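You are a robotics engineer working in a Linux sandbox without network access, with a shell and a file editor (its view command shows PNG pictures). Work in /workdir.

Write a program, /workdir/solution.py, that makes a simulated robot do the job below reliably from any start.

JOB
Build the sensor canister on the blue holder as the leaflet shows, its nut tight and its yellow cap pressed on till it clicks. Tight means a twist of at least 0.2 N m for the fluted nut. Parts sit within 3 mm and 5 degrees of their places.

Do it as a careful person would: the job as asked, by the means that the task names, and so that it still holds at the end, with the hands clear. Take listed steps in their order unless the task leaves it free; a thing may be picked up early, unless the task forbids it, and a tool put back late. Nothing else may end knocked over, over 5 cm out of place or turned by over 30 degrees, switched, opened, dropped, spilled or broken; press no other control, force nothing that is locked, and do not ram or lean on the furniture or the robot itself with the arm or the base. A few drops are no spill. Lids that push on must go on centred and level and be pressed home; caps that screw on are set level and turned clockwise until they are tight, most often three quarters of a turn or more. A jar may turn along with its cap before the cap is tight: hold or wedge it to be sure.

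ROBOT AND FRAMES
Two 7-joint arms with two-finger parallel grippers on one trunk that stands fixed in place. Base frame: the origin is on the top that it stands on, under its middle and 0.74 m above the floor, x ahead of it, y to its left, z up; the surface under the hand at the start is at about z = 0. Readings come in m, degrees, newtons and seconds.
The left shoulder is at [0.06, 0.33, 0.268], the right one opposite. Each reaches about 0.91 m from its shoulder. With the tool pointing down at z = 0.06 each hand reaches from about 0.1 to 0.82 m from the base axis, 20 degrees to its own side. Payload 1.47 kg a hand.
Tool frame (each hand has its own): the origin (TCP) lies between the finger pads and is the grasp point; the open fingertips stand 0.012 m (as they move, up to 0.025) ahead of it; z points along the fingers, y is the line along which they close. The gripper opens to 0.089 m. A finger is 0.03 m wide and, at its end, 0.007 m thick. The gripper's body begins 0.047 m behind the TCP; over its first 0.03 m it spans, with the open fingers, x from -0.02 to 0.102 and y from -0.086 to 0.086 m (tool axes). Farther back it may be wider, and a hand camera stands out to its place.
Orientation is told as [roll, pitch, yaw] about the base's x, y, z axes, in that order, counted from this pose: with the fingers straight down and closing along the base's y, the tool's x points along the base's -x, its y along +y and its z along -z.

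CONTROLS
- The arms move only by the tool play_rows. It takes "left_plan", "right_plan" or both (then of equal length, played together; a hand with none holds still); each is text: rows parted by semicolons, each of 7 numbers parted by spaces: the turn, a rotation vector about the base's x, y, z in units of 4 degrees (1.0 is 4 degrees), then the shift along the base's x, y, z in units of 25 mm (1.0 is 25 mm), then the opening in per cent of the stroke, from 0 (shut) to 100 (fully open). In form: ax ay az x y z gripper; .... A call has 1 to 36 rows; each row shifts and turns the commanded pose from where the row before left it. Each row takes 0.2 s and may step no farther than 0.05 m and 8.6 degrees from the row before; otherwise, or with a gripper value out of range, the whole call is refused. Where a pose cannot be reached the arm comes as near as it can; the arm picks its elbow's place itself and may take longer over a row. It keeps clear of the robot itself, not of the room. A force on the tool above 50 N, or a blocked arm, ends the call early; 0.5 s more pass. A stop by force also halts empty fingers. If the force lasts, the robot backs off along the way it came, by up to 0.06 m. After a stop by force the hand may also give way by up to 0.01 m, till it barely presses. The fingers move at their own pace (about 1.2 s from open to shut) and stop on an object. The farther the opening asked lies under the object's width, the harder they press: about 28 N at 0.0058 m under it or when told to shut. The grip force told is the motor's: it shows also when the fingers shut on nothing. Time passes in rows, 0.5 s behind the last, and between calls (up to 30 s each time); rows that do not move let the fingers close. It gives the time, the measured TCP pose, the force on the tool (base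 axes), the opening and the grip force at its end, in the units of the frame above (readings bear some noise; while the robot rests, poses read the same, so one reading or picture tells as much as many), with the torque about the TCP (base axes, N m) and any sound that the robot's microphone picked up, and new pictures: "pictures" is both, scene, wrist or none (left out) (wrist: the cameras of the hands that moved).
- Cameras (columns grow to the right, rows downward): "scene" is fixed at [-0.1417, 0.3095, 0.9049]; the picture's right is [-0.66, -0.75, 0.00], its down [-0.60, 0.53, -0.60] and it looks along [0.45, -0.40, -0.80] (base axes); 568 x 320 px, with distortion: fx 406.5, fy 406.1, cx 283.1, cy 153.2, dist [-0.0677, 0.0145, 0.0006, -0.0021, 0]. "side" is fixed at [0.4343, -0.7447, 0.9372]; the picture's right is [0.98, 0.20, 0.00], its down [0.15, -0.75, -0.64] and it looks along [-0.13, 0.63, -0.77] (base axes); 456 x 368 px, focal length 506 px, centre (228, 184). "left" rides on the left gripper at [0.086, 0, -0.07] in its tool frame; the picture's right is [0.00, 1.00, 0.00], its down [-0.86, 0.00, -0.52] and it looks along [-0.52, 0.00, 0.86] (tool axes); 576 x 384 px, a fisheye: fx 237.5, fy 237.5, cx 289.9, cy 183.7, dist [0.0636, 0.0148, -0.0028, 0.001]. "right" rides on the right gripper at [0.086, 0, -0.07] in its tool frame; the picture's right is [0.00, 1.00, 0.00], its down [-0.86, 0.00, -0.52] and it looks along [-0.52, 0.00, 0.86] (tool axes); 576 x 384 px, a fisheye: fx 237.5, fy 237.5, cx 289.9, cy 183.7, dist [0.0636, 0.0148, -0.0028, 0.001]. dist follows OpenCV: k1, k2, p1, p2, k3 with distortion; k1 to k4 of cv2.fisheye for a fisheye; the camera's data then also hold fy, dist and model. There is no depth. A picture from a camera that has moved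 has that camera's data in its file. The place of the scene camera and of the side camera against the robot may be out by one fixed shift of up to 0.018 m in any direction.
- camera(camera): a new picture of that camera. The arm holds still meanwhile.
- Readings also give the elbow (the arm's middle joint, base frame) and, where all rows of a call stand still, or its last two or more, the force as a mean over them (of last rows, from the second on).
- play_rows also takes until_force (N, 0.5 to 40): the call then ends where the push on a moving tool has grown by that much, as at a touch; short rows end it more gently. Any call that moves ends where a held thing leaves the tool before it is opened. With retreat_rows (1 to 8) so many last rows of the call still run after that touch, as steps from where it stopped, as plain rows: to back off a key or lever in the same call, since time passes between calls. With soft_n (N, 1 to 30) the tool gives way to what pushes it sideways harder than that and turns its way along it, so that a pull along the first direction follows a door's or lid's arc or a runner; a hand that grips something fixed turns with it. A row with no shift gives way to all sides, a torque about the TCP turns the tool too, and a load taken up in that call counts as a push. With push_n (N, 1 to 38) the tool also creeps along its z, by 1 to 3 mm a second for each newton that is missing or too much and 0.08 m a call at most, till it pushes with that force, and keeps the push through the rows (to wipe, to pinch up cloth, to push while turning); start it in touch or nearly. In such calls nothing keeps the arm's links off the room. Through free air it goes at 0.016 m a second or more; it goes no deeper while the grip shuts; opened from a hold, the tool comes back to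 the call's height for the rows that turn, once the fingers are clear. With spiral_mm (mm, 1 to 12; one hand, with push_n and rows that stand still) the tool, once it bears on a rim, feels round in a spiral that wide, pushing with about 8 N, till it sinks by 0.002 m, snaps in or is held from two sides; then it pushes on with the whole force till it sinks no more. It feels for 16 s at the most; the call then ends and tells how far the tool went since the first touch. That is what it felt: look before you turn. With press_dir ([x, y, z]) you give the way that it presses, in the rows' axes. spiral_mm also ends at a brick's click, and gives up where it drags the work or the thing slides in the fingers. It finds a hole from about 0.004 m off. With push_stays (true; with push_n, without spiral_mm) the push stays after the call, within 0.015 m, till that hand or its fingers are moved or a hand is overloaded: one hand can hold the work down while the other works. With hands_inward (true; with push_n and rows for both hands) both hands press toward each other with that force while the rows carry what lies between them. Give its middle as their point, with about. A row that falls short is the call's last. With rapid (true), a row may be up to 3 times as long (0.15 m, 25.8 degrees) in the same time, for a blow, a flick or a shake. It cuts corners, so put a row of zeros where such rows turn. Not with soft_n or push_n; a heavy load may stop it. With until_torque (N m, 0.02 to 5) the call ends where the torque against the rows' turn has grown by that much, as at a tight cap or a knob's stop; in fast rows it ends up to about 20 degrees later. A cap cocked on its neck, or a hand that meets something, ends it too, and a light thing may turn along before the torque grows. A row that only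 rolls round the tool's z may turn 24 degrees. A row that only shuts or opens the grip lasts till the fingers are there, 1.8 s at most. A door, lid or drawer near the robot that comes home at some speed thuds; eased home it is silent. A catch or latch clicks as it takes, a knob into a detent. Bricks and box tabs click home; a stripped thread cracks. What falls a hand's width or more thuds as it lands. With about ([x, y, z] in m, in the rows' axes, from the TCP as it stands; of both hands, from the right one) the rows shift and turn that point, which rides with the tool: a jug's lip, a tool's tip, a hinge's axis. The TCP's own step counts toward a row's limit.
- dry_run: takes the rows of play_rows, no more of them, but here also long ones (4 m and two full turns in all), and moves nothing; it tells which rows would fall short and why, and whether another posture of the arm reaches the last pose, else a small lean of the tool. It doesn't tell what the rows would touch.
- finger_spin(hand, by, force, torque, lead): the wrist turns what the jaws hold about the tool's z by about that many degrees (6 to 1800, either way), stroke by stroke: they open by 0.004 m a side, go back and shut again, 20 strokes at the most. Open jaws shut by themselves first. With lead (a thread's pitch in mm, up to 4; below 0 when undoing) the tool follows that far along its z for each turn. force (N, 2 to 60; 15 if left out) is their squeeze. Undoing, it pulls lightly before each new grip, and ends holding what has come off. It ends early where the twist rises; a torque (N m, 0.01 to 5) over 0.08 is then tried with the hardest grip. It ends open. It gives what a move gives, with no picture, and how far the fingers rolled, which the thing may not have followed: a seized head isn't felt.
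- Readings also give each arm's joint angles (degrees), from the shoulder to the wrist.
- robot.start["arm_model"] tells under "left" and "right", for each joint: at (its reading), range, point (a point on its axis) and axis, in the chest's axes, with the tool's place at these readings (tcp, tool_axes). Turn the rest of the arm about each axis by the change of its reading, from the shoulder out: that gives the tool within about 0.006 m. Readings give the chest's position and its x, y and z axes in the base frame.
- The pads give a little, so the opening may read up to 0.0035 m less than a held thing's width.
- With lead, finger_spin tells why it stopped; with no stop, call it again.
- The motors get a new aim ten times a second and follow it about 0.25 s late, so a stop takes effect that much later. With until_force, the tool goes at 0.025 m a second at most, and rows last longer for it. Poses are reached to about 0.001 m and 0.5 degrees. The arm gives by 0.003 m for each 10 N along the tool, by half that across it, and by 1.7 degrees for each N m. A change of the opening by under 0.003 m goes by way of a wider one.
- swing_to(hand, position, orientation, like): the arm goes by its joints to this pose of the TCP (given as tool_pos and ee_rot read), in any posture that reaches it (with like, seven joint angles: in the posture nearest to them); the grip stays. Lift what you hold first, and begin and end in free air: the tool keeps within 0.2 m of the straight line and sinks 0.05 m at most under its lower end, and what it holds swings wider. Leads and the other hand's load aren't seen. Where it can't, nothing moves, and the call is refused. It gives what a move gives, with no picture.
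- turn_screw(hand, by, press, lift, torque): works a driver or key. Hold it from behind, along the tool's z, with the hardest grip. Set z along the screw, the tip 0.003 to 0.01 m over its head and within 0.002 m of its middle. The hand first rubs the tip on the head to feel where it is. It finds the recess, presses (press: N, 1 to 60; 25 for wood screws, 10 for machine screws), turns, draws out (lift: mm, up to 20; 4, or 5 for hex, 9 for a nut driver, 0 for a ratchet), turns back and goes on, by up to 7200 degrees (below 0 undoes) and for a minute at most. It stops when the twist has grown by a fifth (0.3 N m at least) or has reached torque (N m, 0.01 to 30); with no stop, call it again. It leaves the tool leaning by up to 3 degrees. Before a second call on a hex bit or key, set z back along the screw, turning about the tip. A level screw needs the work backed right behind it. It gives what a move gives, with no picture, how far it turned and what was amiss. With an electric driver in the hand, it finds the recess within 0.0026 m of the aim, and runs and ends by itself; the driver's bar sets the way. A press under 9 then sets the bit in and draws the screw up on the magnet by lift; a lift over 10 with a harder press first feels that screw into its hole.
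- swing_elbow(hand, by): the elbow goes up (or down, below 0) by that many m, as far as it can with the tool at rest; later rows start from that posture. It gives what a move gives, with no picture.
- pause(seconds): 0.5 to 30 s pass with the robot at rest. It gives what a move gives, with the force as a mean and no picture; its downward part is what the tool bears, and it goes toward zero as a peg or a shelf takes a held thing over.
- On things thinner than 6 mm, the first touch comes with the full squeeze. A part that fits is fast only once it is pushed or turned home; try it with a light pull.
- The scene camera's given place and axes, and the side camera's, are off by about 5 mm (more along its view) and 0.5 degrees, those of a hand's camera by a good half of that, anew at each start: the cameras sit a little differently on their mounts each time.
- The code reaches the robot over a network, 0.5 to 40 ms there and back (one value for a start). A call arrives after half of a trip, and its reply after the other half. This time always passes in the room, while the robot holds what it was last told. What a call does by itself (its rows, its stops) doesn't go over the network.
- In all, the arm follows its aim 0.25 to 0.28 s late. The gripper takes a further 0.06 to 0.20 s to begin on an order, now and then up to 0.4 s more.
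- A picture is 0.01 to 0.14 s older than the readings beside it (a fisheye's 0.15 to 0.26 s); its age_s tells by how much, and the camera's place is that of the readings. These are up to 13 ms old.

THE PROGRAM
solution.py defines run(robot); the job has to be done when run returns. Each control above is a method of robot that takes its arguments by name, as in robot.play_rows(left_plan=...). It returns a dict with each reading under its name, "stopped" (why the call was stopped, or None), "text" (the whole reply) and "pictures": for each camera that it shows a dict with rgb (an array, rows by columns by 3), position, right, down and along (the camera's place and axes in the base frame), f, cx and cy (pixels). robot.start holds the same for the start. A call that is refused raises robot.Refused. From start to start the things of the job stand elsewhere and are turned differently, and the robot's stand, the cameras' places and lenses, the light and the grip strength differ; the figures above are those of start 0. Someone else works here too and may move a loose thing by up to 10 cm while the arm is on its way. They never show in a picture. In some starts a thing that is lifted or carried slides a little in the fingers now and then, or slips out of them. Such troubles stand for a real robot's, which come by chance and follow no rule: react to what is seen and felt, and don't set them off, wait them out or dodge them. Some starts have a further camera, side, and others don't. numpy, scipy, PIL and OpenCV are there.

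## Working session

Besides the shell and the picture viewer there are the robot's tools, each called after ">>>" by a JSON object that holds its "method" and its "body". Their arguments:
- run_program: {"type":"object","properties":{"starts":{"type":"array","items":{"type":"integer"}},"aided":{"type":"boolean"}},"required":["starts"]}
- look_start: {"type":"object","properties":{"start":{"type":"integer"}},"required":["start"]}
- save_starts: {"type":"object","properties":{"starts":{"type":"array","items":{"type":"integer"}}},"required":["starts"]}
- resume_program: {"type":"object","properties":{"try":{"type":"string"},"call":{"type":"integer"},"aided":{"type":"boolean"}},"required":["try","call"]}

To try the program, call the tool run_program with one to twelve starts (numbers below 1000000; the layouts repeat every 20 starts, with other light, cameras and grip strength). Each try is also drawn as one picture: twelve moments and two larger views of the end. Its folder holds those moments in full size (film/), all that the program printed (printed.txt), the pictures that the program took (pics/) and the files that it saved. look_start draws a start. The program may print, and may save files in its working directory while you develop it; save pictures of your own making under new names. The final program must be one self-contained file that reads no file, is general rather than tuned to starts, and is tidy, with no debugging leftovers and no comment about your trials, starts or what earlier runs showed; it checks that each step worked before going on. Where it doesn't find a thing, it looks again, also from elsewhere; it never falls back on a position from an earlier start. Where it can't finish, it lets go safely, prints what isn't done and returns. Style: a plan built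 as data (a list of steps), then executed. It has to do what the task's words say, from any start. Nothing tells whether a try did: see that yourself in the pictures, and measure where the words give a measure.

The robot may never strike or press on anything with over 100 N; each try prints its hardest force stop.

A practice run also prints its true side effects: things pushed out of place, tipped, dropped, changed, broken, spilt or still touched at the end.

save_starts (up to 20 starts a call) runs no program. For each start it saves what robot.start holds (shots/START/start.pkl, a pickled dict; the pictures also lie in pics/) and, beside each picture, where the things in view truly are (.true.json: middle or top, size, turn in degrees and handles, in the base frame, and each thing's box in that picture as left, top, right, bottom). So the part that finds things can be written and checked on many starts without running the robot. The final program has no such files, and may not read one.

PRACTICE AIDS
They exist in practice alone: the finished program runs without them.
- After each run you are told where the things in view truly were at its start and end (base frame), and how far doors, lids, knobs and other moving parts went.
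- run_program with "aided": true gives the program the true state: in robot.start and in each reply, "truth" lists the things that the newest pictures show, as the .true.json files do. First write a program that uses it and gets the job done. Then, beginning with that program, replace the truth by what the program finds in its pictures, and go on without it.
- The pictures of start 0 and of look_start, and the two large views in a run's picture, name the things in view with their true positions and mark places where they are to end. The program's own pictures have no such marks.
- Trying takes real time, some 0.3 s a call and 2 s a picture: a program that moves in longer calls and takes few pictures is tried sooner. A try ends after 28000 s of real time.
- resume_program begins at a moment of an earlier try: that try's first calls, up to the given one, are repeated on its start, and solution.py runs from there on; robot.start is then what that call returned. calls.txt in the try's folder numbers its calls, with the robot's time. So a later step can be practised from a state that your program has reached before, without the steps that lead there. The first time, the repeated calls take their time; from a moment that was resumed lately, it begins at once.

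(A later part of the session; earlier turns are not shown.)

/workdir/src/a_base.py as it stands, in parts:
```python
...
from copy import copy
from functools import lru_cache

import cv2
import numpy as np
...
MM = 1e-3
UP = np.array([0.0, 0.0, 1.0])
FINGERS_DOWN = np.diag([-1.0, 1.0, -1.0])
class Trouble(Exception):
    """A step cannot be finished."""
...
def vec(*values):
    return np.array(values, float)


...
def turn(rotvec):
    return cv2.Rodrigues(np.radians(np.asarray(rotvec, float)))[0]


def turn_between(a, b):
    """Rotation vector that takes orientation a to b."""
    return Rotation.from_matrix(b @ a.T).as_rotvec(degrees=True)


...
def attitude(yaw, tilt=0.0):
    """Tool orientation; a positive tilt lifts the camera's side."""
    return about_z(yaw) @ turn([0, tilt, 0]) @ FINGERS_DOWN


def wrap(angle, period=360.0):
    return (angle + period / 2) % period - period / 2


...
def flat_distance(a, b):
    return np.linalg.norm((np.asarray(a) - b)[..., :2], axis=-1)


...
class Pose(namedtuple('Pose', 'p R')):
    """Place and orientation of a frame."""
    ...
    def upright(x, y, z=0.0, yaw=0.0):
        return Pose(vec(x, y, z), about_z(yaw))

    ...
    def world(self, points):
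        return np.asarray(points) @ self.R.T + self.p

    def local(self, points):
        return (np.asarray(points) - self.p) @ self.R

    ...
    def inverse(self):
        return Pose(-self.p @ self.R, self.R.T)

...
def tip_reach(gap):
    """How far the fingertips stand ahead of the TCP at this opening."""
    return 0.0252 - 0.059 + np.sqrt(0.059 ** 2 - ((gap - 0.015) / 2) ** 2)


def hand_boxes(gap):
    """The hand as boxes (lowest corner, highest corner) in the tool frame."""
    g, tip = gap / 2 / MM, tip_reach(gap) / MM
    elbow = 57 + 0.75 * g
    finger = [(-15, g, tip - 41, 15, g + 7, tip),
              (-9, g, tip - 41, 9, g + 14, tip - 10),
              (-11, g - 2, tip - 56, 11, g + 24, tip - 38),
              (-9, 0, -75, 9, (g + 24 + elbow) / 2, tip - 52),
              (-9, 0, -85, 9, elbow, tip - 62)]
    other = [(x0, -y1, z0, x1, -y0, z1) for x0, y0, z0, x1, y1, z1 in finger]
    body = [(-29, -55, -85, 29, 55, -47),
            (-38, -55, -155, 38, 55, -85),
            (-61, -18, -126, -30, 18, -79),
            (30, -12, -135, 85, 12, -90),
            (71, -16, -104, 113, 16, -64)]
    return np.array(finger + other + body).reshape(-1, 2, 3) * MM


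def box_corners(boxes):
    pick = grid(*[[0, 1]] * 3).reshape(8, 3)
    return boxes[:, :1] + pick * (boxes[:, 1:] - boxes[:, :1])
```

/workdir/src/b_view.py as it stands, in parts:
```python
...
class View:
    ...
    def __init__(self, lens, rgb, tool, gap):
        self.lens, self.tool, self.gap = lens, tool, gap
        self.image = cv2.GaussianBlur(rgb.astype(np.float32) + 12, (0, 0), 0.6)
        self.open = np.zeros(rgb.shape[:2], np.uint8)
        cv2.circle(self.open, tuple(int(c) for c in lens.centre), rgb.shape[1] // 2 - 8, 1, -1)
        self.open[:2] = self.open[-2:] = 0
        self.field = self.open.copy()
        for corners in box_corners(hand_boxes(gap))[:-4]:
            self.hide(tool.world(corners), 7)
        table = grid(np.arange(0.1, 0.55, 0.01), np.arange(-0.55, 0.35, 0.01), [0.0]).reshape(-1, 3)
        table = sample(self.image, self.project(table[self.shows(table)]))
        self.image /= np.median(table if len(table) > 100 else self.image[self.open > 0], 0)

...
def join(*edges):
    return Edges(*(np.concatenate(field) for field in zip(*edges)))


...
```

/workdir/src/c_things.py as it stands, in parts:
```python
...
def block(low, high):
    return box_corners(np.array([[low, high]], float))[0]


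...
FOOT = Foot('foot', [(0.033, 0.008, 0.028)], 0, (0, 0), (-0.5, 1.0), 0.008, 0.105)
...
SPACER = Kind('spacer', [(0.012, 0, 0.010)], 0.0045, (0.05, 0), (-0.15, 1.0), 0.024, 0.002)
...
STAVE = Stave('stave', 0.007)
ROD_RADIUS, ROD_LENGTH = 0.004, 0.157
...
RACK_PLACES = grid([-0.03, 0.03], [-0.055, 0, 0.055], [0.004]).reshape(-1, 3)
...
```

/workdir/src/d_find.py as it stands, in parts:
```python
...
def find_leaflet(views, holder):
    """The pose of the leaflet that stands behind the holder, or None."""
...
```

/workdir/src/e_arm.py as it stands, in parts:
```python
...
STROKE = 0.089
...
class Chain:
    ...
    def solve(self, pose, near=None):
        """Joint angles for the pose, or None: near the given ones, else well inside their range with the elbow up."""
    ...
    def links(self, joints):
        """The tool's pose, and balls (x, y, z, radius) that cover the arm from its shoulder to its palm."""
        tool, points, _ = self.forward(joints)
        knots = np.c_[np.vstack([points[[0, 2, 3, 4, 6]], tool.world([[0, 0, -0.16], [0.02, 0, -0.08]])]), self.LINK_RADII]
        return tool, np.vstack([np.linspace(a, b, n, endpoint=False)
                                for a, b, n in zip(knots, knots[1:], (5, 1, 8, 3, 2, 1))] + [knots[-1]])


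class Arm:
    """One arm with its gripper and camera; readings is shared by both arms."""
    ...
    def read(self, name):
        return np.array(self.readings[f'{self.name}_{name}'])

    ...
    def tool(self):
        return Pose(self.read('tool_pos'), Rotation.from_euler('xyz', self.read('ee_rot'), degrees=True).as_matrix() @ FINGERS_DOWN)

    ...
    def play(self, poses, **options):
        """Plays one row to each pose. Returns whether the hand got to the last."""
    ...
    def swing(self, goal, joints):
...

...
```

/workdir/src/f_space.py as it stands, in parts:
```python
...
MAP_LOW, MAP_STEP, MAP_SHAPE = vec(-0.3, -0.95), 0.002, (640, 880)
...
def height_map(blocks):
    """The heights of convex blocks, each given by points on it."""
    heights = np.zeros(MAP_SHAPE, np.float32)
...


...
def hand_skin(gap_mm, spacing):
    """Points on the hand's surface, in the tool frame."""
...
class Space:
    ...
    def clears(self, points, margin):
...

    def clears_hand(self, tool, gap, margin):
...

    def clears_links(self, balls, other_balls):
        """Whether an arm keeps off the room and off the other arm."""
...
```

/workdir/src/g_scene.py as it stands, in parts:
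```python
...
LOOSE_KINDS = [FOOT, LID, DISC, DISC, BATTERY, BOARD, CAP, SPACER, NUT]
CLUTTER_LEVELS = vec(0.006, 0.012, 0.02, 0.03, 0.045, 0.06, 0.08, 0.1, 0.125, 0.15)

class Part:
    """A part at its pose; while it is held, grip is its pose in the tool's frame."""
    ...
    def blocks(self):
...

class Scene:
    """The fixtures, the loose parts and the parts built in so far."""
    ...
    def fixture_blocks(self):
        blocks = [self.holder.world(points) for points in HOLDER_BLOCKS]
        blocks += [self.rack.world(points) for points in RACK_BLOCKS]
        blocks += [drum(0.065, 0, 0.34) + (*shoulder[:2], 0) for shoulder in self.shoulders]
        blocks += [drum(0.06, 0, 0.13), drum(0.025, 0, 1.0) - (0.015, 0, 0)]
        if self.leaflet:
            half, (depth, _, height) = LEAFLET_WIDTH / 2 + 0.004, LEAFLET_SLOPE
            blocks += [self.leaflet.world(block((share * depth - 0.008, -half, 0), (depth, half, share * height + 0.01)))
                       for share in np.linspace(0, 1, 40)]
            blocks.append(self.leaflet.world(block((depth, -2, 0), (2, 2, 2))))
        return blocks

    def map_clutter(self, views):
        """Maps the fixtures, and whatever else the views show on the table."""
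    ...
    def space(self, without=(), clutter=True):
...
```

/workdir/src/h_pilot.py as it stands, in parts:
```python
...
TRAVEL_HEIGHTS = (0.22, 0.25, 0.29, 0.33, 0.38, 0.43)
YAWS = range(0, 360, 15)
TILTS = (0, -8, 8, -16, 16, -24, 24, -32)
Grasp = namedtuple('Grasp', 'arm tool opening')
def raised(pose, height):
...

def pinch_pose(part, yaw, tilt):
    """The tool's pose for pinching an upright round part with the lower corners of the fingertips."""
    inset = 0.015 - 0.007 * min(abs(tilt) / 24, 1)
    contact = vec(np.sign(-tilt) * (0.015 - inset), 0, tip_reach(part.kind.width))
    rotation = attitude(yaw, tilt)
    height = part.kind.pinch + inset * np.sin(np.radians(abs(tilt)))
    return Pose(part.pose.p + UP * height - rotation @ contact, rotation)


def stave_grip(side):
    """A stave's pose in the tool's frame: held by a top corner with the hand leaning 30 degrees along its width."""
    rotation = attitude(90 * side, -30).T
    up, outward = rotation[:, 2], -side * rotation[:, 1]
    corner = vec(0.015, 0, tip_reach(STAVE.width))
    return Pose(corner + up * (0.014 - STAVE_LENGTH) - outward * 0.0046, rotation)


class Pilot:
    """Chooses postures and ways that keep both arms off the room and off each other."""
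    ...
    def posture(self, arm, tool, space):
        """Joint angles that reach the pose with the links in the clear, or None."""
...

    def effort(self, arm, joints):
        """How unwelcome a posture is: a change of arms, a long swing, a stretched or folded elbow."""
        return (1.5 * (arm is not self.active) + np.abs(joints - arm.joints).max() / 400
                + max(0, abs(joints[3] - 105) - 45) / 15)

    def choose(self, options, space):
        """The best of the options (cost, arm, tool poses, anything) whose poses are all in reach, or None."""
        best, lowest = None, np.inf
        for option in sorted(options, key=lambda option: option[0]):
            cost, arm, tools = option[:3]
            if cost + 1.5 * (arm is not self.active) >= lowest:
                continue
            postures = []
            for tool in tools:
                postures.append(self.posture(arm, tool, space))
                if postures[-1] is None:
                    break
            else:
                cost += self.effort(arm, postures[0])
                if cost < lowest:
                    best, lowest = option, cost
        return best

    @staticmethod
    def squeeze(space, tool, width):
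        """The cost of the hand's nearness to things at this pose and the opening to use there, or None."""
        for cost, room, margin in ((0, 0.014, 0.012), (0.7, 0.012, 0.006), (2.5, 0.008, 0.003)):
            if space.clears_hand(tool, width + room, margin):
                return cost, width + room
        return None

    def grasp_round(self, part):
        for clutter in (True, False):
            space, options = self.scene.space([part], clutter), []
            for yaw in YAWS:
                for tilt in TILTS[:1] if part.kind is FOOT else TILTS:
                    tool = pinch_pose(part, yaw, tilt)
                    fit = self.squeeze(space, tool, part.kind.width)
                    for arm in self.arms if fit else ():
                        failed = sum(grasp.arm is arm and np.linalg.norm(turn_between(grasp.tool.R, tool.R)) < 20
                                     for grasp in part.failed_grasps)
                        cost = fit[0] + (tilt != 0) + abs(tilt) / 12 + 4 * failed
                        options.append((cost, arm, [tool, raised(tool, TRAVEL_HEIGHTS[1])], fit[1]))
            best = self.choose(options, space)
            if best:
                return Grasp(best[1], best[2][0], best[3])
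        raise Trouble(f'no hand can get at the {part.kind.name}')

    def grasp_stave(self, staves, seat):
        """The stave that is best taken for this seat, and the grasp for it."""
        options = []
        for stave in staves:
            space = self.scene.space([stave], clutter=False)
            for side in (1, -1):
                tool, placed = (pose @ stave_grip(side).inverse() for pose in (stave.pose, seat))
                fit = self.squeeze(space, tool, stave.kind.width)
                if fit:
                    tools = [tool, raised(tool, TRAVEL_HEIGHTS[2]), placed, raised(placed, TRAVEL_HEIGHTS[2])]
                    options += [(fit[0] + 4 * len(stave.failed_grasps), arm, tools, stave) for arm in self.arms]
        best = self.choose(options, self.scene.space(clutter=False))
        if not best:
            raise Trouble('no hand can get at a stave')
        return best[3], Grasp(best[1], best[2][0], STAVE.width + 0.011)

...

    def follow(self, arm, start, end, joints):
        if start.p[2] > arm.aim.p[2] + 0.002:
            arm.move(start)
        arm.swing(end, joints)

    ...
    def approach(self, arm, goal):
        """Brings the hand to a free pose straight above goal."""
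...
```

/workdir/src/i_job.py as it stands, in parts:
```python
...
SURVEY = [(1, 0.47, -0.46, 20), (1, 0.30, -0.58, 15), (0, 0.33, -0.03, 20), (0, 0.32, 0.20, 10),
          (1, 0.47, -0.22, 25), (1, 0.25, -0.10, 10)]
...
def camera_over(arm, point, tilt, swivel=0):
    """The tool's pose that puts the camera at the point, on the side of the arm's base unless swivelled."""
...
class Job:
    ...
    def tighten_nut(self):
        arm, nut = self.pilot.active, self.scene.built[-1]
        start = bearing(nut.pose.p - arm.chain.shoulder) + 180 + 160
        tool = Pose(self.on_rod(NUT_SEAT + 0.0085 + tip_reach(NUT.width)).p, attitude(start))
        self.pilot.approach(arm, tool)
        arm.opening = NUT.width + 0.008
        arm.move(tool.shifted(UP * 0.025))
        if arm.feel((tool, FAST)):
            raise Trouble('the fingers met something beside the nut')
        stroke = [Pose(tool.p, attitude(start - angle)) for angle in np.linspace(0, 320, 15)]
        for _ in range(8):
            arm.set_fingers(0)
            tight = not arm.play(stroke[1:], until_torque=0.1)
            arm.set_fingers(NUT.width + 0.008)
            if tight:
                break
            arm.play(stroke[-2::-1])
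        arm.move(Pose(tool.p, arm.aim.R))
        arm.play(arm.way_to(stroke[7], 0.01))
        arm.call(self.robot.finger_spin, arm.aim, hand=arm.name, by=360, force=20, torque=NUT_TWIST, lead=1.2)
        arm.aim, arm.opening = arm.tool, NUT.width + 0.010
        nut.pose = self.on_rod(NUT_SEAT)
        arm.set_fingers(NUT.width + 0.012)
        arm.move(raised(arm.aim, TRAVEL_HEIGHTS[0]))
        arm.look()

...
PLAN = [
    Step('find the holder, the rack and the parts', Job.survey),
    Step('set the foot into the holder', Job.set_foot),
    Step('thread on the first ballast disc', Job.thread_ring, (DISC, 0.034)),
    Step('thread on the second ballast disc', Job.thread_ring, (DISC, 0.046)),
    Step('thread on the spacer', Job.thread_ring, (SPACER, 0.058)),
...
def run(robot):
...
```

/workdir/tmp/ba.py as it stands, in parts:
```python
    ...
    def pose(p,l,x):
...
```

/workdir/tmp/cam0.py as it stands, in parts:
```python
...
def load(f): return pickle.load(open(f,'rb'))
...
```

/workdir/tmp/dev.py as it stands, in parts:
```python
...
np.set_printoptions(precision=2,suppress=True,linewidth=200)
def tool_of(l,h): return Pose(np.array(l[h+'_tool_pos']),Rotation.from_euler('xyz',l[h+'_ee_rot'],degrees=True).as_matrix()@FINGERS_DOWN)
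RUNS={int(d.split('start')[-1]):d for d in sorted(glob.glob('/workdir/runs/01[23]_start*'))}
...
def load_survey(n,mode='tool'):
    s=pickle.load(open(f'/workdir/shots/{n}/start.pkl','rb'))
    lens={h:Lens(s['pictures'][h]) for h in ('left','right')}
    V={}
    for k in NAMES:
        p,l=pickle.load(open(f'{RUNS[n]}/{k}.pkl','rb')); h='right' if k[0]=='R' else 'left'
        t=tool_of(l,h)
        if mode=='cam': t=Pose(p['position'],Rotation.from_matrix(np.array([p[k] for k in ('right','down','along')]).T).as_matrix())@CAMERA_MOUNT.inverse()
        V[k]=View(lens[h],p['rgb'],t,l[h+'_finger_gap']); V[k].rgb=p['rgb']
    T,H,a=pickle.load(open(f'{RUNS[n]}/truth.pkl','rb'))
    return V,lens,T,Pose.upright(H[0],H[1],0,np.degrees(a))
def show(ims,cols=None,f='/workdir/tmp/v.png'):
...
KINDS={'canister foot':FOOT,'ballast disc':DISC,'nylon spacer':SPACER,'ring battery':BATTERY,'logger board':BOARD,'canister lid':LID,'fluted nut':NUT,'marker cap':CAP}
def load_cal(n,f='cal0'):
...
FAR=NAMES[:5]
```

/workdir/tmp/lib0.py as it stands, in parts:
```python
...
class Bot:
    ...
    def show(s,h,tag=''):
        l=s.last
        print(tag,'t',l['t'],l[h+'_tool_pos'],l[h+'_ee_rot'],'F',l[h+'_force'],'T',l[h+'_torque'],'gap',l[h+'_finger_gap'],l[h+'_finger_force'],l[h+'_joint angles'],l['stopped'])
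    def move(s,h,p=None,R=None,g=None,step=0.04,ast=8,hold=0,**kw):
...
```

```bash
cd /workdir; cat > tmp/mkscenes.py <<'EOF'
exec(open('/workdir/tmp/dev.py').read())
import json
out={}
for n in range(20):
    s=pickle.load(open(f'shots/{n}/start.pkl','rb')); T={}
    for f in glob.glob(f'shots/{n}/pics/*.true.json'):
        for t in json.load(open(f))['things']: T[(t['name'],tuple(t['centre']))]=t
    T=list(T.values()); st=[t for t in T if 'stave' in t['name']]
    rack=Pose.upright(*np.mean([t['centre'] for t in st],0)[:2],0,st[0]['yaw']+90); H=rack@Pose.upright(-0.065,0.205)
    sc=Scene([vec(0.06,0.33,0.268),vec(0.06,-0.33,0.268)]); sc.holder,sc.rack=H,rack
    sc.loose=[Part(STAVE,rack@Pose.upright(*p,180)) for p in RACK_PLACES]+[Part(KINDS[t['name']],Pose.upright(*t['centre'][:2],0,t['yaw']+30)) for t in T if t['name'] in KINDS]
    if n in RUNS:
        V,lens,_,_=load_cal(n,'cal1'); views=[V[k] for k in FAR]
        sc.leaflet=find_leaflet(views,H); t0=time.time(); sc.map_clutter(views); dt=time.time()-t0
    else:
        lf=[t for t in T if 'leaflet' in t['name']]
        sc.leaflet=Pose.upright(*lf[0]['centre'][:2],0,H.yaw)@Pose.upright(-0.093,0) if lf else H@Pose.upright(0.16,-0.03); sc.fixtures=height_map(sc.fixture_blocks()); dt=0
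    print(n,len(sc.loose),H.local(sc.leaflet.p)*1000,round(sc.leaflet.yaw-H.yaw,1),round(dt,1))
    out[n]=dict(holder=tuple(H),rack=tuple(rack),leaflet=tuple(sc.leaflet),loose=[(p.kind.name,tuple(p.pose)) for p in sc.loose],clutter=sc.clutter.astype(np.float16))
    if n in (0,4,8,5,18,13):
        im=np.dstack([np.sqrt(sc.clutter/0.15),np.sqrt(np.minimum(sc.space(clutter=False).heights,0.3)/0.3),np.zeros(MAP_SHAPE)]); out.setdefault('ims',[]).append(cv2.resize(im[::-1,::-1][60:560,60:],None,fx=0.6,fy=0.6,interpolation=cv2.INTER_AREA))
show(out.pop('ims'),3); pickle.dump(out,open('tmp/scenes.pkl','wb'))
EOF
python tmp/mkscenes.py
```

```text
0 15 [164.71 -96.94   0.  ] -0.9 0.8
1 15 [163.23  51.33   0.  ] -0.5 0.6
2 15 [170.14   9.59   0.  ] 0.8 0.5
3 15 [157.32  50.76   0.  ] -0.3 0.7
4 15 [165.17 -54.21   0.  ] -0.8 0.7
5 15 [186.05   0.96   0.  ] 0.4 0.7
6 15 [146.19 -55.38   0.  ] 2.9 0.7
7 15 [166.37 -23.86   0.  ] -4.3 0.7
8 15 [148.71  54.13   0.  ] 5.4 0.6
9 15 [183.48  -4.17   0.  ] 0.2 0.6
10 15 [175.07 -12.87   0.  ] 0.1 0.7
11 15 [154.73  83.03   0.  ] 3.6 0.7
12 15 [173.57  30.48   0.  ] 2.6 0.6
13 15 [182.18  -1.02   0.  ] 0.1 0.7
14 15 [181.92   3.2    0.  ] 0.1 0.6
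15 15 [160. -30.   0.] 0.0 0
16 15 [185.55   0.06   0.  ] 0.0 0
17 15 [160. -30.   0.] 0.0 0
18 15 [141.35 -40.09   0.  ] -1.3 0.7
19 15 [173.  11.   0.] 0.0 0
```

View /workdir/tmp/v.png

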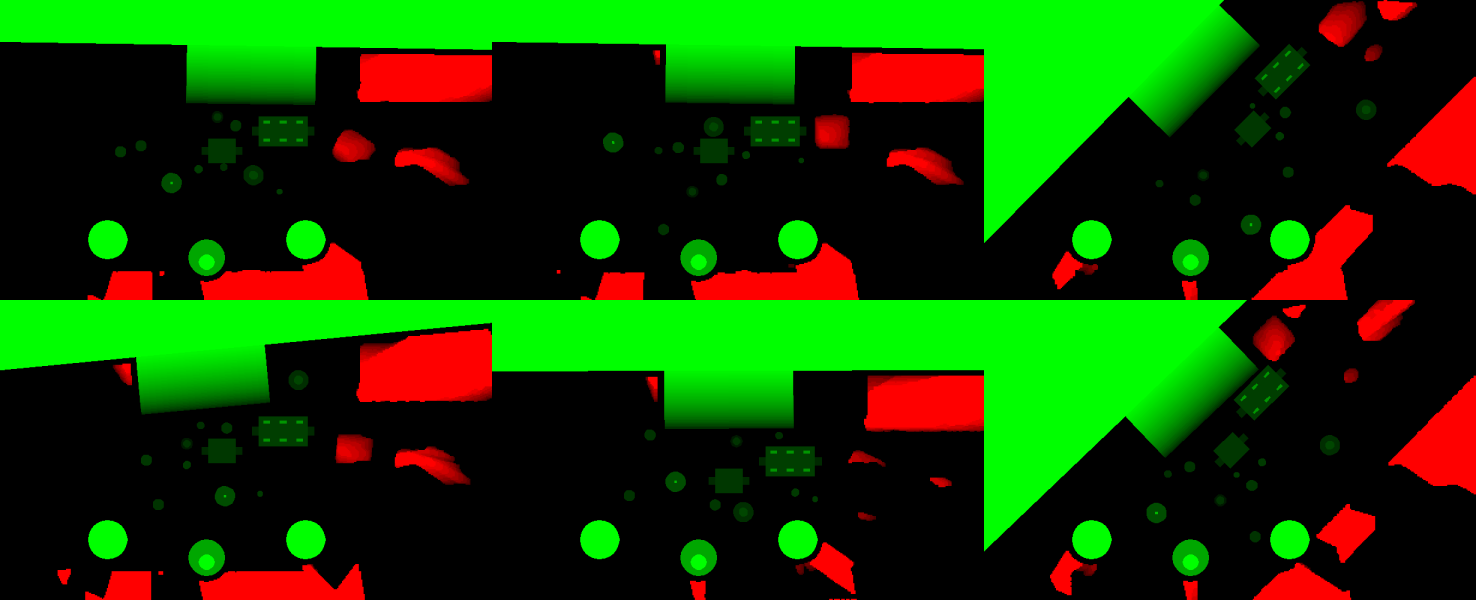

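```bash
cd /workdir; python - <<'EOF'
p='/workdir/src/g_scene.py'; s=open(p).read()
s=s.replace("blocks.append(self.leaflet.world(block((depth, -2, 0), (2, 2, 2))))","""wall = self.holder.local(self.leaflet.p)[0] + depth
            blocks.append(self.holder.world(block((wall, -2, 0), (2, 2, 2))))""")
s=s.replace("0.1, 0.125, 0.15)","0.1, 0.125, 0.15, 0.2, 0.25)")
open(p,'w').write(s)
EOF
python tmp/mkscenes.py >/dev/null; cat > tmp/mock.py <<'EOF'
exec(open('/workdir/tmp/dev.py').read())
SC=pickle.load(open('/workdir/tmp/scenes.pkl','rb'))
KN={k.name:k for k in LOOSE_KINDS+[STAVE]}
class Fake:
    class Refused(Exception): pass
    def __init__(s,n):
        s.start=pickle.load(open(f'/workdir/shots/{n}/start.pkl','rb')); s.t=0; s.log=[]
    def put(s,h,pose,q):
        return {h+'_tool_pos':pose.p,h+'_ee_rot':Rotation.from_matrix(pose.R@FINGERS_DOWN).as_euler('xyz',degrees=True),h+'_joint angles':q,'stopped':None,'text':'heard: snap'}
    def arm(s,h): return [a for a in s.job.arms if a.name==h][0]
    def swing_to(s,hand,position,orientation,like):
        a=s.arm(hand); s.t+=1.5+np.abs(a.joints-like).max()/70
        if s.job.pilot.active is not a: s.log.append('~'+hand[0])
        return s.put(hand,Pose(np.array(position),Rotation.from_euler('xyz',orientation,degrees=True).as_matrix()@FINGERS_DOWN),np.array(like))
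    def finger_spin(s,hand,**k): s.t+=30; return {'stopped':'the twist at the wrist rose to the torque asked for'}
    def play_rows(s,left_plan=None,right_plan=None,**k):
        h='left' if left_plan else 'right'; a=s.arm(h); p=a.aim; q=a.joints
        rows=np.array([r.split() for r in (left_plan or right_plan).split(';')],float); s.t+=0.5+0.2*len(rows)
        for r in rows:
            assert np.linalg.norm(r[3:6])<=2 and np.linalg.norm(r[:3])<=(6 if not r[3:6].any() else 2.15),r
            p=Pose(p.p+r[3:6]*0.025,turn(r[:3]*4)@p.R); q=a.chain.solve(p,q)
            assert q is not None and (np.abs(q[6])<175),(p,q)
        out=s.put(h,p,q); g=rows[-1,6]/100*STROKE
        if g==0: g=a.load.kind.width if a.load else min(s.job.scene.loose+s.job.scene.built[-1:],key=lambda t:flat_distance(t.pose.p,p.p)).kind.width
        out[h+'_finger_gap']=g
        if 'until_torque' in k and s.t%7<1.5: out['stopped']='torque'
        return out
def survey(job):
    d=SC[job.robot.n]; sc=job.scene
    for index,x,y,tilt in SURVEY:
        arm=job.arms[index]; tool=camera_over(arm,vec(x,y,0.43),tilt); arm.swing(tool,arm.chain.solve(tool))
    sc.holder,sc.rack,sc.leaflet=(Pose(*d[k]) for k in ('holder','rack','leaflet')); sc.loose=[Part(KN[k],Pose(*p)) for k,p in d['loose']]
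    sc.fixtures=height_map(sc.fixture_blocks()); sc.clutter=d['clutter'].astype(np.float32)
    for arm in job.arms[::-1]:
        for swivel in (75,-75): job.pilot.approach(arm,camera_over(arm,sc.holder.p+UP*0.3,0,swivel))
    job.robot.log.clear()
PLAN[0]=PLAN[0]._replace(action=survey)
class FV:
    def __init__(s,a): s.tool=a.tool
Arm.look=lambda a:(a.play([a.aim]),FV(a))[1]
Job.sight=lambda *a:True
fit_upright=lambda v,m,p,**k:p
_take=Job.take
def take(job,part,grasp):
    tilt=np.degrees(np.arcsin(grasp.tool.R[2,0]))
    job.robot.log.append(f"{grasp.arm.name[0].upper()}{part.kind.name.split()[-1][:3]}"+(f"{tilt:+.0f}" if abs(tilt)>1 and part.kind is not STAVE else '')+('' if part.kind is STAVE else {14:'',12:"'",8:'!'}[round((grasp.opening-part.kind.width)*1000)])); _take(job,part,grasp)
Job.take=take
_i=Job.__init__
def init(job,robot): _i(job,robot); robot.job=job
Job.__init__=init
if os.path.exists('/workdir/tmp/mock2.py'): exec(open('/workdir/tmp/mock2.py').read())
for n in map(int,sys.argv[1:]) if len(sys.argv)>1 else range(20):
    r=Fake(n); r.n=n; t0=time.time(); run(r); print(n,'sim %.0f cpu %.1f'%(r.t,time.time()-t0),' '.join(r.log))
EOF
python tmp/mock.py
```

```text
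thread on the spacer: no hand can get at the spacer
thread on the spacer: no hand can get at the spacer
thread on the spacer: no hand can get at the spacer
Not done: thread on the spacer; thread on the battery; thread on the logger board; set stave 1, pads outward; set stave 2, pads outward; set stave 3, pads outward; set stave 4, pads outward; set stave 5, pads outward; set stave 6, pads outward; put the lid on; put the nut on; tighten the nut; press the cap on; stand clear
0 sim 96 cpu 4.4 Lfoo Ldis Ldis
put the nut on: the left arm finds no way
put the nut on: the left arm finds no way
put the nut on: the left arm finds no way
Not done: put the nut on; tighten the nut; press the cap on; stand clear
1 sim 334 cpu 15.0 ~r Rfoo Rdis Rdis' Rspa Rbat Rboa Rsta Rsta Rsta Rsta Rsta Rsta ~l Llid
2 sim 476 cpu 24.2 Lfoo Ldis ~r Rdis Rspa ~l Lbat' ~r Lboa' Lsta Lsta Lsta Lsta Lsta ~r Rsta ~l Rlid-24 ~l Lnut Lcap
3 sim 461 cpu 20.2 Lfoo Ldis Ldis Lspa' Lbat Lboa Lsta Lsta Lsta Lsta Lsta Lsta ~r Llid+16 ~r Lnut-16' ~r Lcap
4 sim 455 cpu 17.0 Lfoo ~r Rdis Rdis Rspa Rbat Rboa Rsta Rsta Rsta Rsta Rsta Rsta Rlid-8' Rnut Rcap-8
set the foot into the holder: the left arm finds no way
set the foot into the holder: the left arm finds no way
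set the foot into the holder: the left arm finds no way
Not done: set the foot into the holder; thread on the first ballast disc; thread on the second ballast disc; thread on the spacer; thread on the battery; thread on the logger board; set stave 1, pads outward; set stave 2, pads outward; set stave 3, pads outward; set stave 4, pads outward; set stave 5, pads outward; set stave 6, pads outward; put the lid on; put the nut on; tighten the nut; press the cap on; stand clear
5 sim 31 cpu 2.1 
6 sim 421 cpu 14.4 ~r Rfoo Rdis' Rdis Rspa Rbat' Rboa Rsta Rsta Rsta Rsta Rsta Rsta Rlid Rnut Rcap!
7 sim 441 cpu 20.1 Lfoo Ldis Ldis+8 Lspa Lbat Lboa-16 ~r Rsta ~l Rsta Rsta Rsta Rsta Rsta Rlid Rnut Rcap
8 sim 443 cpu 14.4 Lfoo ~r Rdis Rdis Rspa Rbat Rboa Rsta Rsta Rsta Rsta Rsta Rsta Rlid Rnut ~l Lcap
thread on the first ballast disc: no hand can get at the ballast disc
thread on the first ballast disc: no hand can get at the ballast disc
thread on the first ballast disc: no hand can get at the ballast disc
Not done: thread on the first ballast disc; thread on the second ballast disc; thread on the spacer; thread on the battery; thread on the logger board; set stave 1, pads outward; set stave 2, pads outward; set stave 3, pads outward; set stave 4, pads outward; set stave 5, pads outward; set stave 6, pads outward; put the lid on; put the nut on; tighten the nut; press the cap on; stand clear
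9 sim 52 cpu 3.2 Lfoo
10 sim 452 cpu 16.7 Lfoo Ldis ~r Rdis ~l Lspa Lbat ~r Rboa Rsta Rsta Rsta Rsta Rsta Rsta Rlid Rnut' ~l Lcap
11 sim 447 cpu 15.8 Lfoo Ldis ~r Ldis+8 ~r ~r Rspa Rbat Rboa Rsta Rsta Rsta Rsta Rsta Rsta Rlid Rnut Rcap
12 sim 468 cpu 17.8 Lfoo ~r Rdis Rdis Rspa Rbat ~l Lboa ~r Rsta Rsta Rsta Rsta Rsta Rsta Rlid Rnut Rcap
thread on the spacer: no hand can get at the spacer
thread on the spacer: no hand can get at the spacer
thread on the spacer: no hand can get at the spacer
Not done: thread on the spacer; thread on the battery; thread on the logger board; set stave 1, pads outward; set stave 2, pads outward; set stave 3, pads outward; set stave 4, pads outward; set stave 5, pads outward; set stave 6, pads outward; put the lid on; put the nut on; tighten the nut; press the cap on; stand clear
13 sim 100 cpu 5.7 Lfoo Ldis ~r Rdis
14 sim 487 cpu 19.4 ~r Rfoo Rdis Rdis Rspa Rbat Rboa Rsta Rsta Rsta Rsta Rsta Rsta ~l Llid+16 ~r Lnut+16 ~r Lcap-16 ~r
15 sim 444 cpu 15.6 Lfoo ~r Rdis Rdis Rspa Rbat Rboa' Rsta Rsta Rsta Rsta Rsta Rsta ~l Llid ~r Lnut ~r Rcap ~l
set stave 5, pads outward: no hand can get at a stave
set stave 5, pads outward: no hand can get at a stave
set stave 5, pads outward: no hand can get at a stave
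Not done: set stave 5, pads outward; set stave 6, pads outward; put the lid on; put the nut on; tighten the nut; press the cap on; stand clear
16 sim 261 cpu 11.7 Lfoo Ldis Ldis Lspa Lbat Lboa ~r Rsta Rsta Rsta Rsta
17 sim 436 cpu 13.1 ~r Rfoo Rdis Rdis Rspa Rbat Rboa Rsta Rsta Rsta Rsta Rsta Rsta ~l Llid Lnut ~r Rcap ~l
18 sim 448 cpu 14.3 Lfoo Ldis ~r Ldis-32 Lspa Lbat Lboa ~r Rsta ~l Rsta Rsta Rsta Rsta Rsta Rlid ~l Lnut Lcap-16
19 sim 455 cpu 13.2 Lfoo Ldis ~r Rdis ~l Lspa Lbat Lboa Lsta Lsta Lsta Lsta Lsta ~r Lsta ~r Rlid ~l ~l Lnut Lcap'
```

```bash
cd /workdir; cat > tmp/t.py <<'EOF'
exec(open('/workdir/tmp/dev.py').read())
s=pickle.load(open('shots/0/start.pkl','rb')); a=Arm(None,dict(s),'right')
for r in (0.14,0.17,0.2,0.23,0.26,0.3,0.4,0.5,0.6,0.65,0.7,0.73):
    print(r,[ (lambda q: None if q is None else tuple(q[[1,3,5]].round().astype(int).tolist()))(a.chain.solve(Pose(vec(0.06+r,-0.33,z),attitude(180,t)))) for t in (0,20) for z in (0.03,0.22,0.29,0.38)])
EOF
python tmp/t.py; cat > tmp/mock2.py <<'EOF'
_way=Pilot.way
def way(self,arm,goal,space,avoid):
    r=_way(self,arm,goal,space,avoid)
    if r is None and avoid[0,2]>5:
        for height in TRAVEL_HEIGHTS:
            start, end = raised(arm.aim, height), raised(goal, height)
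            first, last = arm.chain.solve(start, arm.joints), arm.chain.solve(end)
            if first is None or last is None: print(height,'ik',first is None,last is None); continue
            print(height,first.round(),last.round(),''.join('L' if not space.clears_links(b,avoid) else 'H' if not space.clears_hand(t,arm.gap,0.02) else '.' for t,b in map(arm.chain.links,np.linspace(first,last,30))))
        raise SystemExit
    return r
Pilot.way=way
EOF
python tmp/mock.py 1; python tmp/mock.py 5
```

```text
0.14 [None, (-78, 167, 92), (-72, 153, 99), (-63, 135, 108), None, None, (-97, 163, 94), (-82, 145, 98)]
0.17 [None, (-69, 164, 84), (-65, 152, 93), (-58, 134, 104), None, None, (-89, 163, 87), (-77, 145, 92)]
0.2 [None, (-60, 162, 78), (-58, 149, 89), (-52, 132, 100), None, None, (-81, 162, 79), (-71, 144, 87)]
0.23 [None, (-51, 158, 73), (-51, 147, 84), (-47, 129, 97), None, (-77, 173, 64), (-73, 161, 72), (-65, 143, 82)]
0.26 [(-13, 171, 22), (-44, 154, 69), (-44, 143, 81), (-41, 127, 94), None, (-66, 170, 56), (-65, 158, 66), (-59, 142, 78)]
0.3 [(-6, 164, 22), (-34, 149, 65), (-35, 138, 77), (-33, 122, 91), None, (-53, 166, 47), (-54, 155, 59), (-51, 138, 73)]
0.4 [(10, 144, 27), (-13, 132, 61), (-15, 122, 73), (-14, 107, 87), (8, 159, -7), (-26, 150, 36), (-30, 142, 49), (-31, 127, 64)]
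0.5 [(24, 122, 35), (6, 111, 63), (4, 102, 74), (5, 85, 89), (19, 139, 1), (-6, 132, 34), (-10, 124, 46), (-11, 111, 61)]
0.6 [(39, 95, 45), (26, 84, 70), (26, 73, 82), (32, 47, 101), (32, 117, 11), (12, 110, 38), (9, 103, 48), (8, 89, 63)]
0.65 [(49, 79, 53), (38, 64, 77), (41, 48, 91), None, (39, 104, 17), (21, 97, 41), (19, 89, 52), (20, 73, 67)]
0.7 [(62, 55, 63), None, None, None, (47, 89, 24), (32, 82, 47), (30, 72, 57), (34, 51, 75)]
0.73 [None, None, None, None, (53, 78, 29), (39, 70, 51), (39, 59, 62), None]
0.22 [ 48.  -4.   0. 123.  -0.  61.  47.] [77. 47.  0. 49. -0. 84.  2.] .............................H
0.25 [ 48.  -6.   0. 120.  -0.  66.  47.] [77. 50.  0. 39. -0. 91.  2.] .............................H
0.29 ik False True
0.33 ik False True
0.38 ik False True
0.43 ik False True
0.22 [ 48.  34.   0.  69.  -0.  77. -83.] [  85.   12.    0.  103.   -0.   65. -140.] ........................HHHHHH
0.25 [ 48.  34.   0.  66.  -0.  80. -83.] [  85.   11.    0.   99.   -0.   69. -140.] ........................HHHHHH
0.29 [ 48.  36.   0.  57.  -0.  87. -83.] [  85.   11.    0.   94.   -0.   76. -140.] ........................HHHHHH
0.33 [ 48.  40.   0.  44.  -0.  97. -83.] [  85.   11.    0.   87.   -0.   82. -140.] .........................HHHHH
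0.38 ik True False
0.43 ik True False
```

```bash
cd /workdir; python - <<'EOF'
p='/workdir/src/h_pilot.py'; s=open(p).read()
a=s.index("def pinch_pose("); b=s.index("def stave_grip")
s=s[:a]+'''def pinches(part):
    """Ways to pinch an upright round part: their cost, and the tool's pose with the fingers' lower corners low."""
    kind = part.kind
    room = (ROD_LENGTH if kind is FOOT else kind.height) - kind.pinch
    for tilt, offset in product(TILTS[:1] if kind is FOOT else TILTS, (0, -0.008, 0.008)):
        rise = (0.015 + np.sign(tilt) * offset) * np.sin(np.radians(abs(tilt)))
        if room - rise < 0.0035:
            continue
        for yaw in YAWS:
            rotation = attitude(yaw, tilt)
            place = part.pose.p + UP * (kind.pinch + rise) - rotation @ vec(offset, 0, tip_reach(kind.width))
            yield 0.6 * (tilt != 0) + abs(tilt) / 16 + 0.5 * (offset != 0) + rise / room, Pose(place, rotation)


'''+s[b:]
a=s.index("    def effort("); b=s.index("    def grasp_stave(")
s=s[:a]+'''    def choose(self, options, space):
        """The best option (cost, arm, tool poses, anything) that is in reach, or None.

        To the cost come a change of arms, a long swing, and an elbow that is stretched or folded."""
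        best, lowest = None, np.inf
        for option in sorted(options, key=lambda option: option[0]):
            cost, arm, tools = option[:3]
            cost += 0.5 * (arm is not self.active)
            for tool in tools:
                joints = self.posture(arm, tool, space) if cost < lowest else None
                if joints is None:
                    break
                cost += max(0, abs(joints[3] - 120) - 45) / 25 + np.abs(joints - arm.joints).max() / 500 / len(tools)
            else:
                if cost < lowest:
                    best, lowest = option, cost
        return best

    @staticmethod
    def squeeze(space, tool, width):
        """The cost of the hand's nearness to things at this pose and the opening to use there, or None."""
        fit = None
        for cost, room, margin in ((2.5, 0.008, 0.003), (0.7, 0.012, 0.006), (0, 0.014, 0.012)):
            if not space.clears_hand(tool, width + room, margin):
                break
            fit = cost, width + room
        return fit

    def grasp_round(self, part):
        for clutter in (True, False):
            space, options = self.scene.space([part], clutter), []
            for cost, tool in pinches(part):
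                fit = self.squeeze(space, tool, part.kind.width)
                for arm in self.arms if fit else ():
                    failed = sum(grasp.arm is arm and np.linalg.norm(turn_between(grasp.tool.R, tool.R)) < 20
                                 for grasp in part.failed_grasps)
                    if 0.12 < flat_distance(tool.p, arm.chain.shoulder) < 0.75:
                        options.append((cost + fit[0] + 4 * failed, arm, [tool, raised(tool, TRAVEL_HEIGHTS[1])], fit[1]))
            best = self.choose(options, space)
            if best:
                return Grasp(best[1], best[2][0], best[3])
        raise Trouble(f'no hand can get at the {part.kind.name}')

'''+s[b:]
s=s.replace("tools = [tool, raised(tool, TRAVEL_HEIGHTS[2]), placed,","tools = [tool, raised(tool, TRAVEL_HEIGHTS[1]), placed,")
a=s.index("    def way(self"); b=s.index("    def follow(")
s=s[:a]+'''    @staticmethod
    def sweep(arm, first, last, space, avoid):
        """The balls that the arm sweeps between two postures, or None if it would come too near something."""
        hand = hand_skin(round(max(arm.gap, arm.opening) / MM), 0.012)
        if arm.load:
            hand = np.vstack([hand, arm.load.grip.world(np.vstack(arm.load.kind.blocks()))])
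        count = int(np.abs((last - first) * (2, 2, 1, 2, 1, 1, 0.5)).max() / 4) + 2
        swept, off = [], False
        for index, joints in enumerate(np.linspace(first, last, count)):
            tool, balls = arm.chain.links(joints)
            margin = 0.02 if 5 < index < count - 6 else 0.004
            clear = space.clears_links(balls, avoid)
            if off and not clear or not space.clears(tool.world(hand) - UP * (0.02 - margin), margin):
                return None
            off |= clear
            swept.append(balls)
        return np.vstack(swept) if off else None

    def way(self, arm, goal, space, avoid):
        """The lowest swing from above the hand to above goal: both ends, the last joints and the balls swept."""
        starts = [(pose, arm.chain.solve(pose, arm.joints)) for pose in levels_above(arm.aim)]
        ends = [(pose, arm.chain.solve(pose)) for pose in levels_above(goal)]
        for (start, first), (end, last) in sorted(product(starts, ends), key=lambda pair: sum(e[0].p[2] ** 2 for e in pair)):
            swept = None if first is None or last is None else self.sweep(arm, first, last, space, avoid)
            if swept is not None:
                return start, end, last, swept
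        return None

'''+s[b:]
s=s.replace('''def pinches(part):''','''def levels_above(pose):
    return [raised(pose, height) for height in sorted({max(height, pose.p[2]) for height in TRAVEL_HEIGHTS})]


def pinches(part):''')
s=s.replace("TILTS = (0, -8, 8, -16, 16, -24, 24, -32)","TILTS = (0, -8, 8, -16, 16, -24, 24, -32, 32)")
open(p,'w').write(s)
p='/workdir/src/a_base.py'; s=open(p).read()
s=s.replace("from functools import lru_cache\n","from functools import lru_cache\nfrom itertools import product\n")
open(p,'w').write(s)
p='/workdir/src/i_job.py'; s=open(p).read()
open(p,'w').write(s)
EOF
rm tmp/mock2.py; sed -i 's/^for n in map(int,sys.argv/_p=print\ndef print(*a): _p(" ".join(map(str,a))[:150])\nfor n in map(int,sys.argv/' tmp/mock.py; (python tmp/mock.py 0 1 2 3 4 5 6 7 8 9 > tmp/m1.txt & python tmp/mock.py 10 11 12 13 14 15 16 17 18 19 > tmp/m2.txt; wait); cat tmp/m1.txt tmp/m2.txt
```

```text
0 sim 440 cpu 18.4 Lfoo Ldis Ldis Lspa-8' Lbat Lboa Lsta Lsta Lsta Lsta Lsta ~r Rsta ~l ~l Llid Lnut Lcap
1 sim 427 cpu 22.6 ~r Rfoo Rdis Rdis Rspa Rbat Rboa Rsta Rsta Rsta Rsta Rsta Rsta Rlid+16 ~l Lnut+8 Lcap
2 sim 462 cpu 23.9 Lfoo Ldis ~r Rdis Rspa ~l Lbat ~r Lboa Lsta ~r Rsta ~l Rsta Rsta Rsta Rsta Rlid-24 ~l Lnut Lcap
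3 sim 468 cpu 24.3 Lfoo Ldis Ldis Lspa' Lbat Lboa Lsta Lsta Lsta Lsta Lsta Lsta ~r Rlid-16 ~l ~l Lnut-16 Lcap
4 sim 414 cpu 24.7 Lfoo ~r Rdis Rdis Rspa Rbat Rboa Rsta Rsta Rsta Rsta Rsta Rsta Rlid-8' Rnut Rcap-8
5 sim 433 cpu 31.2 ~r Lfoo Ldis ~r Ldis-8 Lspa ~r Rbat Rboa Rsta Rsta Rsta Rsta Rsta Rsta Rlid Rnut+8 Rcap-8'
6 sim 420 cpu 21.7 ~r Rfoo Rdis' Rdis Rspa Rbat' Rboa Rsta Rsta Rsta Rsta Rsta Rsta Rlid Rnut Rcap'
7 sim 462 cpu 21.8 Lfoo Ldis ~r Rdis Rspa Rbat Rboa' Rsta Rsta Rsta Rsta Rsta Rsta Rlid Rnut Rcap
8 sim 437 cpu 17.8 Lfoo ~r Rdis Rdis Rspa Rbat Rboa Rsta Rsta Rsta Rsta Rsta Rsta Rlid Rnut ~l Lcap
9 sim 466 cpu 21.1 Lfoo Ldis-8' Ldis Lspa Lbat Lboa Lsta Lsta Lsta Lsta ~r Rsta ~l Rsta ~l Llid Lnut ~r Rcap
10 sim 452 cpu 26.2 Lfoo Ldis Ldis Lspa Lbat ~r Rboa Rsta Rsta Rsta Rsta Rsta Rsta Rlid Rnut' ~l Lcap
11 sim 440 cpu 21.2 Lfoo Ldis ~r Ldis ~r ~r Rspa Rbat Rboa Rsta Rsta Rsta Rsta Rsta Rsta Rlid Rnut Rcap
12 sim 427 cpu 24.5 Lfoo ~r Rdis Rdis Rspa Rbat ~l Lboa ~r Rsta Rsta Rsta Rsta Rsta Rsta Rlid Rnut Rcap
thread on the spacer: no hand can get at the spacer
thread on the spacer: no hand can get at the spacer
thread on the spacer: no hand can get at the spacer
Not done: thread on the spacer; thread on the battery; thread on the logger board; set stave 1, pads outward; set stave 2, pads outward; set stave 3, 
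13 sim 100 cpu 9.7 Lfoo Ldis ~r Rdis
14 sim 421 cpu 32.7 ~r Rfoo Rdis Rdis Rspa Rbat Rboa Rsta Rsta Rsta Rsta Rsta Rsta ~l Llid' Lnut+24 Lcap-8
15 sim 430 cpu 24.1 Lfoo ~r Rdis Rdis Rspa Rbat Rboa Rsta Rsta Rsta Rsta Rsta Rsta ~l Llid ~r Lnut-8 ~r Rcap ~l
set stave 5, pads outward: no hand can get at a stave
set stave 5, pads outward: no hand can get at a stave
set stave 5, pads outward: no hand can get at a stave
Not done: set stave 5, pads outward; set stave 6, pads outward; put the lid on; put the nut on; tighten the nut; press the cap on; stand clear
16 sim 255 cpu 17.8 ~r Rfoo Rdis Rdis Rspa Rbat+8 Rboa Rsta Rsta Rsta Rsta
17 sim 451 cpu 19.8 ~r Rfoo Rdis Rdis Rspa Rbat Rboa Rsta Rsta Rsta Rsta Rsta Rsta ~l Llid Lnut ~r Rcap ~l
18 sim 429 cpu 19.6 Lfoo Ldis Ldis-24 Lspa Lbat Lboa ~r Rsta ~l Rsta Rsta Rsta Rsta Rsta Rlid Rnut ~l Lcap-8
19 sim 469 cpu 22.8 Lfoo Ldis ~r Rdis ~l Lspa Lbat Lboa Lsta Lsta Lsta Lsta Lsta Lsta ~r Rlid ~l ~l Lnut Lcap
```

```bash
cd /workdir; python - <<'EOF'
p='/workdir/src/g_scene.py'; s=open(p).read()
s=s.replace("block((share * depth - 0.008, -half, 0), (depth, half, share * height + 0.01))","block((share * depth - 0.003, -half, 0), (depth, half, share * height + 0.004))").replace("np.linspace(0, 1, 40)","np.linspace(0, 1, 60)")
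open(p,'w').write(s)
p='/workdir/src/a_base.py'; s=open(p).read()
s=s.replace("            (71, -16, -104, 113, 16, -64)]","            (76, -16, -77, 103, 16, -64),\n            (71, -16, -104, 113, 16, -77)]")
open(p,'w').write(s)
p='/workdir/src/b_view.py'; s=open(p).read()
s=s.replace("box_corners(hand_boxes(gap))[:-4]","box_corners(hand_boxes(gap))[:11]")
open(p,'w').write(s)
EOF
cat > tmp/t.py <<'EOF'
exec(open('/workdir/tmp/mock.py').read().split('_p=print')[0])
def scene(n):
    r=Fake(n); r.n=n; job=Job(r); survey(job); return job
job=scene(13); part=[p for p in job.scene.loose if p.kind is SPACER][0]; sp=job.scene.space([part],False)
YAWS=range(0,360,5); TILTS=range(-24,25,4)
res=[]
for c,tool in pinches(part):
    m=0
    for margin in (0.001,0.002,0.003,0.004,0.006,0.008):
        if sp.clears_hand(tool,0.032,margin): m=margin
        else: break
    if m: res.append((m,round(c,1),round(wrap(tool.yaw+180)),round(np.degrees(np.arcsin(tool.R[2,0]))),round(tool.local(part.pose.p)[0]*1000),[job.pilot.posture(a,tool,sp) is not None for a in job.arms]))
for r in sorted(res,reverse=True)[:25]: print(r)
job=scene(16); sp=job.scene.space(clutter=False); a=job.arms[1]
for st in job.scene.loose[:6]:
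    print(st.pose.p,[(job.pilot.squeeze(job.scene.space([st],False),t,0.007),[None if q is None else q[[3,4,6]].round() for q in (a.chain.solve(t),a.chain.solve(raised(t,0.25)))],job.pilot.posture(a,t,sp) is not None) for side in (1,-1) for t in [st.pose@stave_grip(side).inverse()]])
EOF
python tmp/t.py
```

```text
(0.008, np.float64(1.7), 5, 8, -8, [True, False])
(0.008, np.float64(1.7), 0, 8, -8, [True, False])
(0.008, np.float64(1.7), -5, 8, -8, [True, True])
(0.006, np.float64(1.7), 10, 8, -8, [True, False])
(0.006, np.float64(1.7), -10, 8, -8, [True, True])
(0.006, np.float64(1.4), 10, 4, -8, [True, False])
(0.006, np.float64(1.4), 5, 4, -8, [True, False])
(0.006, np.float64(1.4), -5, 4, -8, [True, True])
(0.004, np.float64(2.3), 40, 16, -9, [True, True])
(0.004, np.float64(2.3), 35, 16, -9, [True, True])
(0.004, np.float64(2.3), 30, 16, -9, [True, True])
(0.004, np.float64(2.3), 25, 16, -9, [True, False])
(0.004, np.float64(2.3), 20, 16, -9, [True, False])
(0.004, np.float64(2.3), 15, 16, -9, [True, False])
(0.004, np.float64(2.3), 10, 16, -9, [True, False])
(0.004, np.float64(2.3), 5, 16, -9, [True, False])
(0.004, np.float64(2.3), 0, 16, -9, [False, False])
(0.004, np.float64(2.3), -5, 16, -9, [False, False])
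(0.004, np.float64(2.3), -10, 16, -9, [False, True])
(0.004, np.float64(2.3), -15, 16, -9, [False, True])
(0.004, np.float64(2.3), -20, 16, -9, [False, True])
(0.004, np.float64(2.3), -25, 16, -9, [False, True])
(0.004, np.float64(2.3), -30, 16, -9, [False, True])
(0.004, np.float64(2.3), -35, 16, -9, [False, True])
(0.004, np.float64(2.0), 30, 12, -9, [True, True])
[ 0.64 -0.37  0.  ] [((0, 0.021), [array([119., -47., -95.]), array([ 113.,  -32., -112.])], True), ((0, 0.021), [array([58., 16., 32.]), None], True)]
[ 0.6  -0.33  0.  ] [((0, 0.021), [array([126., -50., -88.]), array([ 120.,  -34., -106.])], True), ((0, 0.021), [array([78., 18., 32.]), array([63., 18., 37.])], True)]
[ 0.56 -0.29  0.  ] [((0, 0.021), [array([132., -51., -82.]), array([ 126.,  -35., -100.])], True), ((0, 0.021), [array([93., 19., 33.]), array([81., 19., 39.])], True)]
[ 0.68 -0.32  0.  ] [((0, 0.021), [array([108., -44., -95.]), array([ 102.,  -32., -109.])], True), ((0, 0.021), [None, None], False)]
[ 0.64 -0.28  0.  ] [((0, 0.021), [array([115., -46., -89.]), array([ 109.,  -34., -103.])], True), ((0, 0.021), [array([63., 19., 38.]), array([39., 21., 44.])], True)]
[ 0.6  -0.25  0.  ] [(None, [array([121., -47., -83.]), array([114., -34., -98.])], True), ((0, 0.021), [array([80., 21., 38.]), array([66., 21., 44.])], True)]
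```

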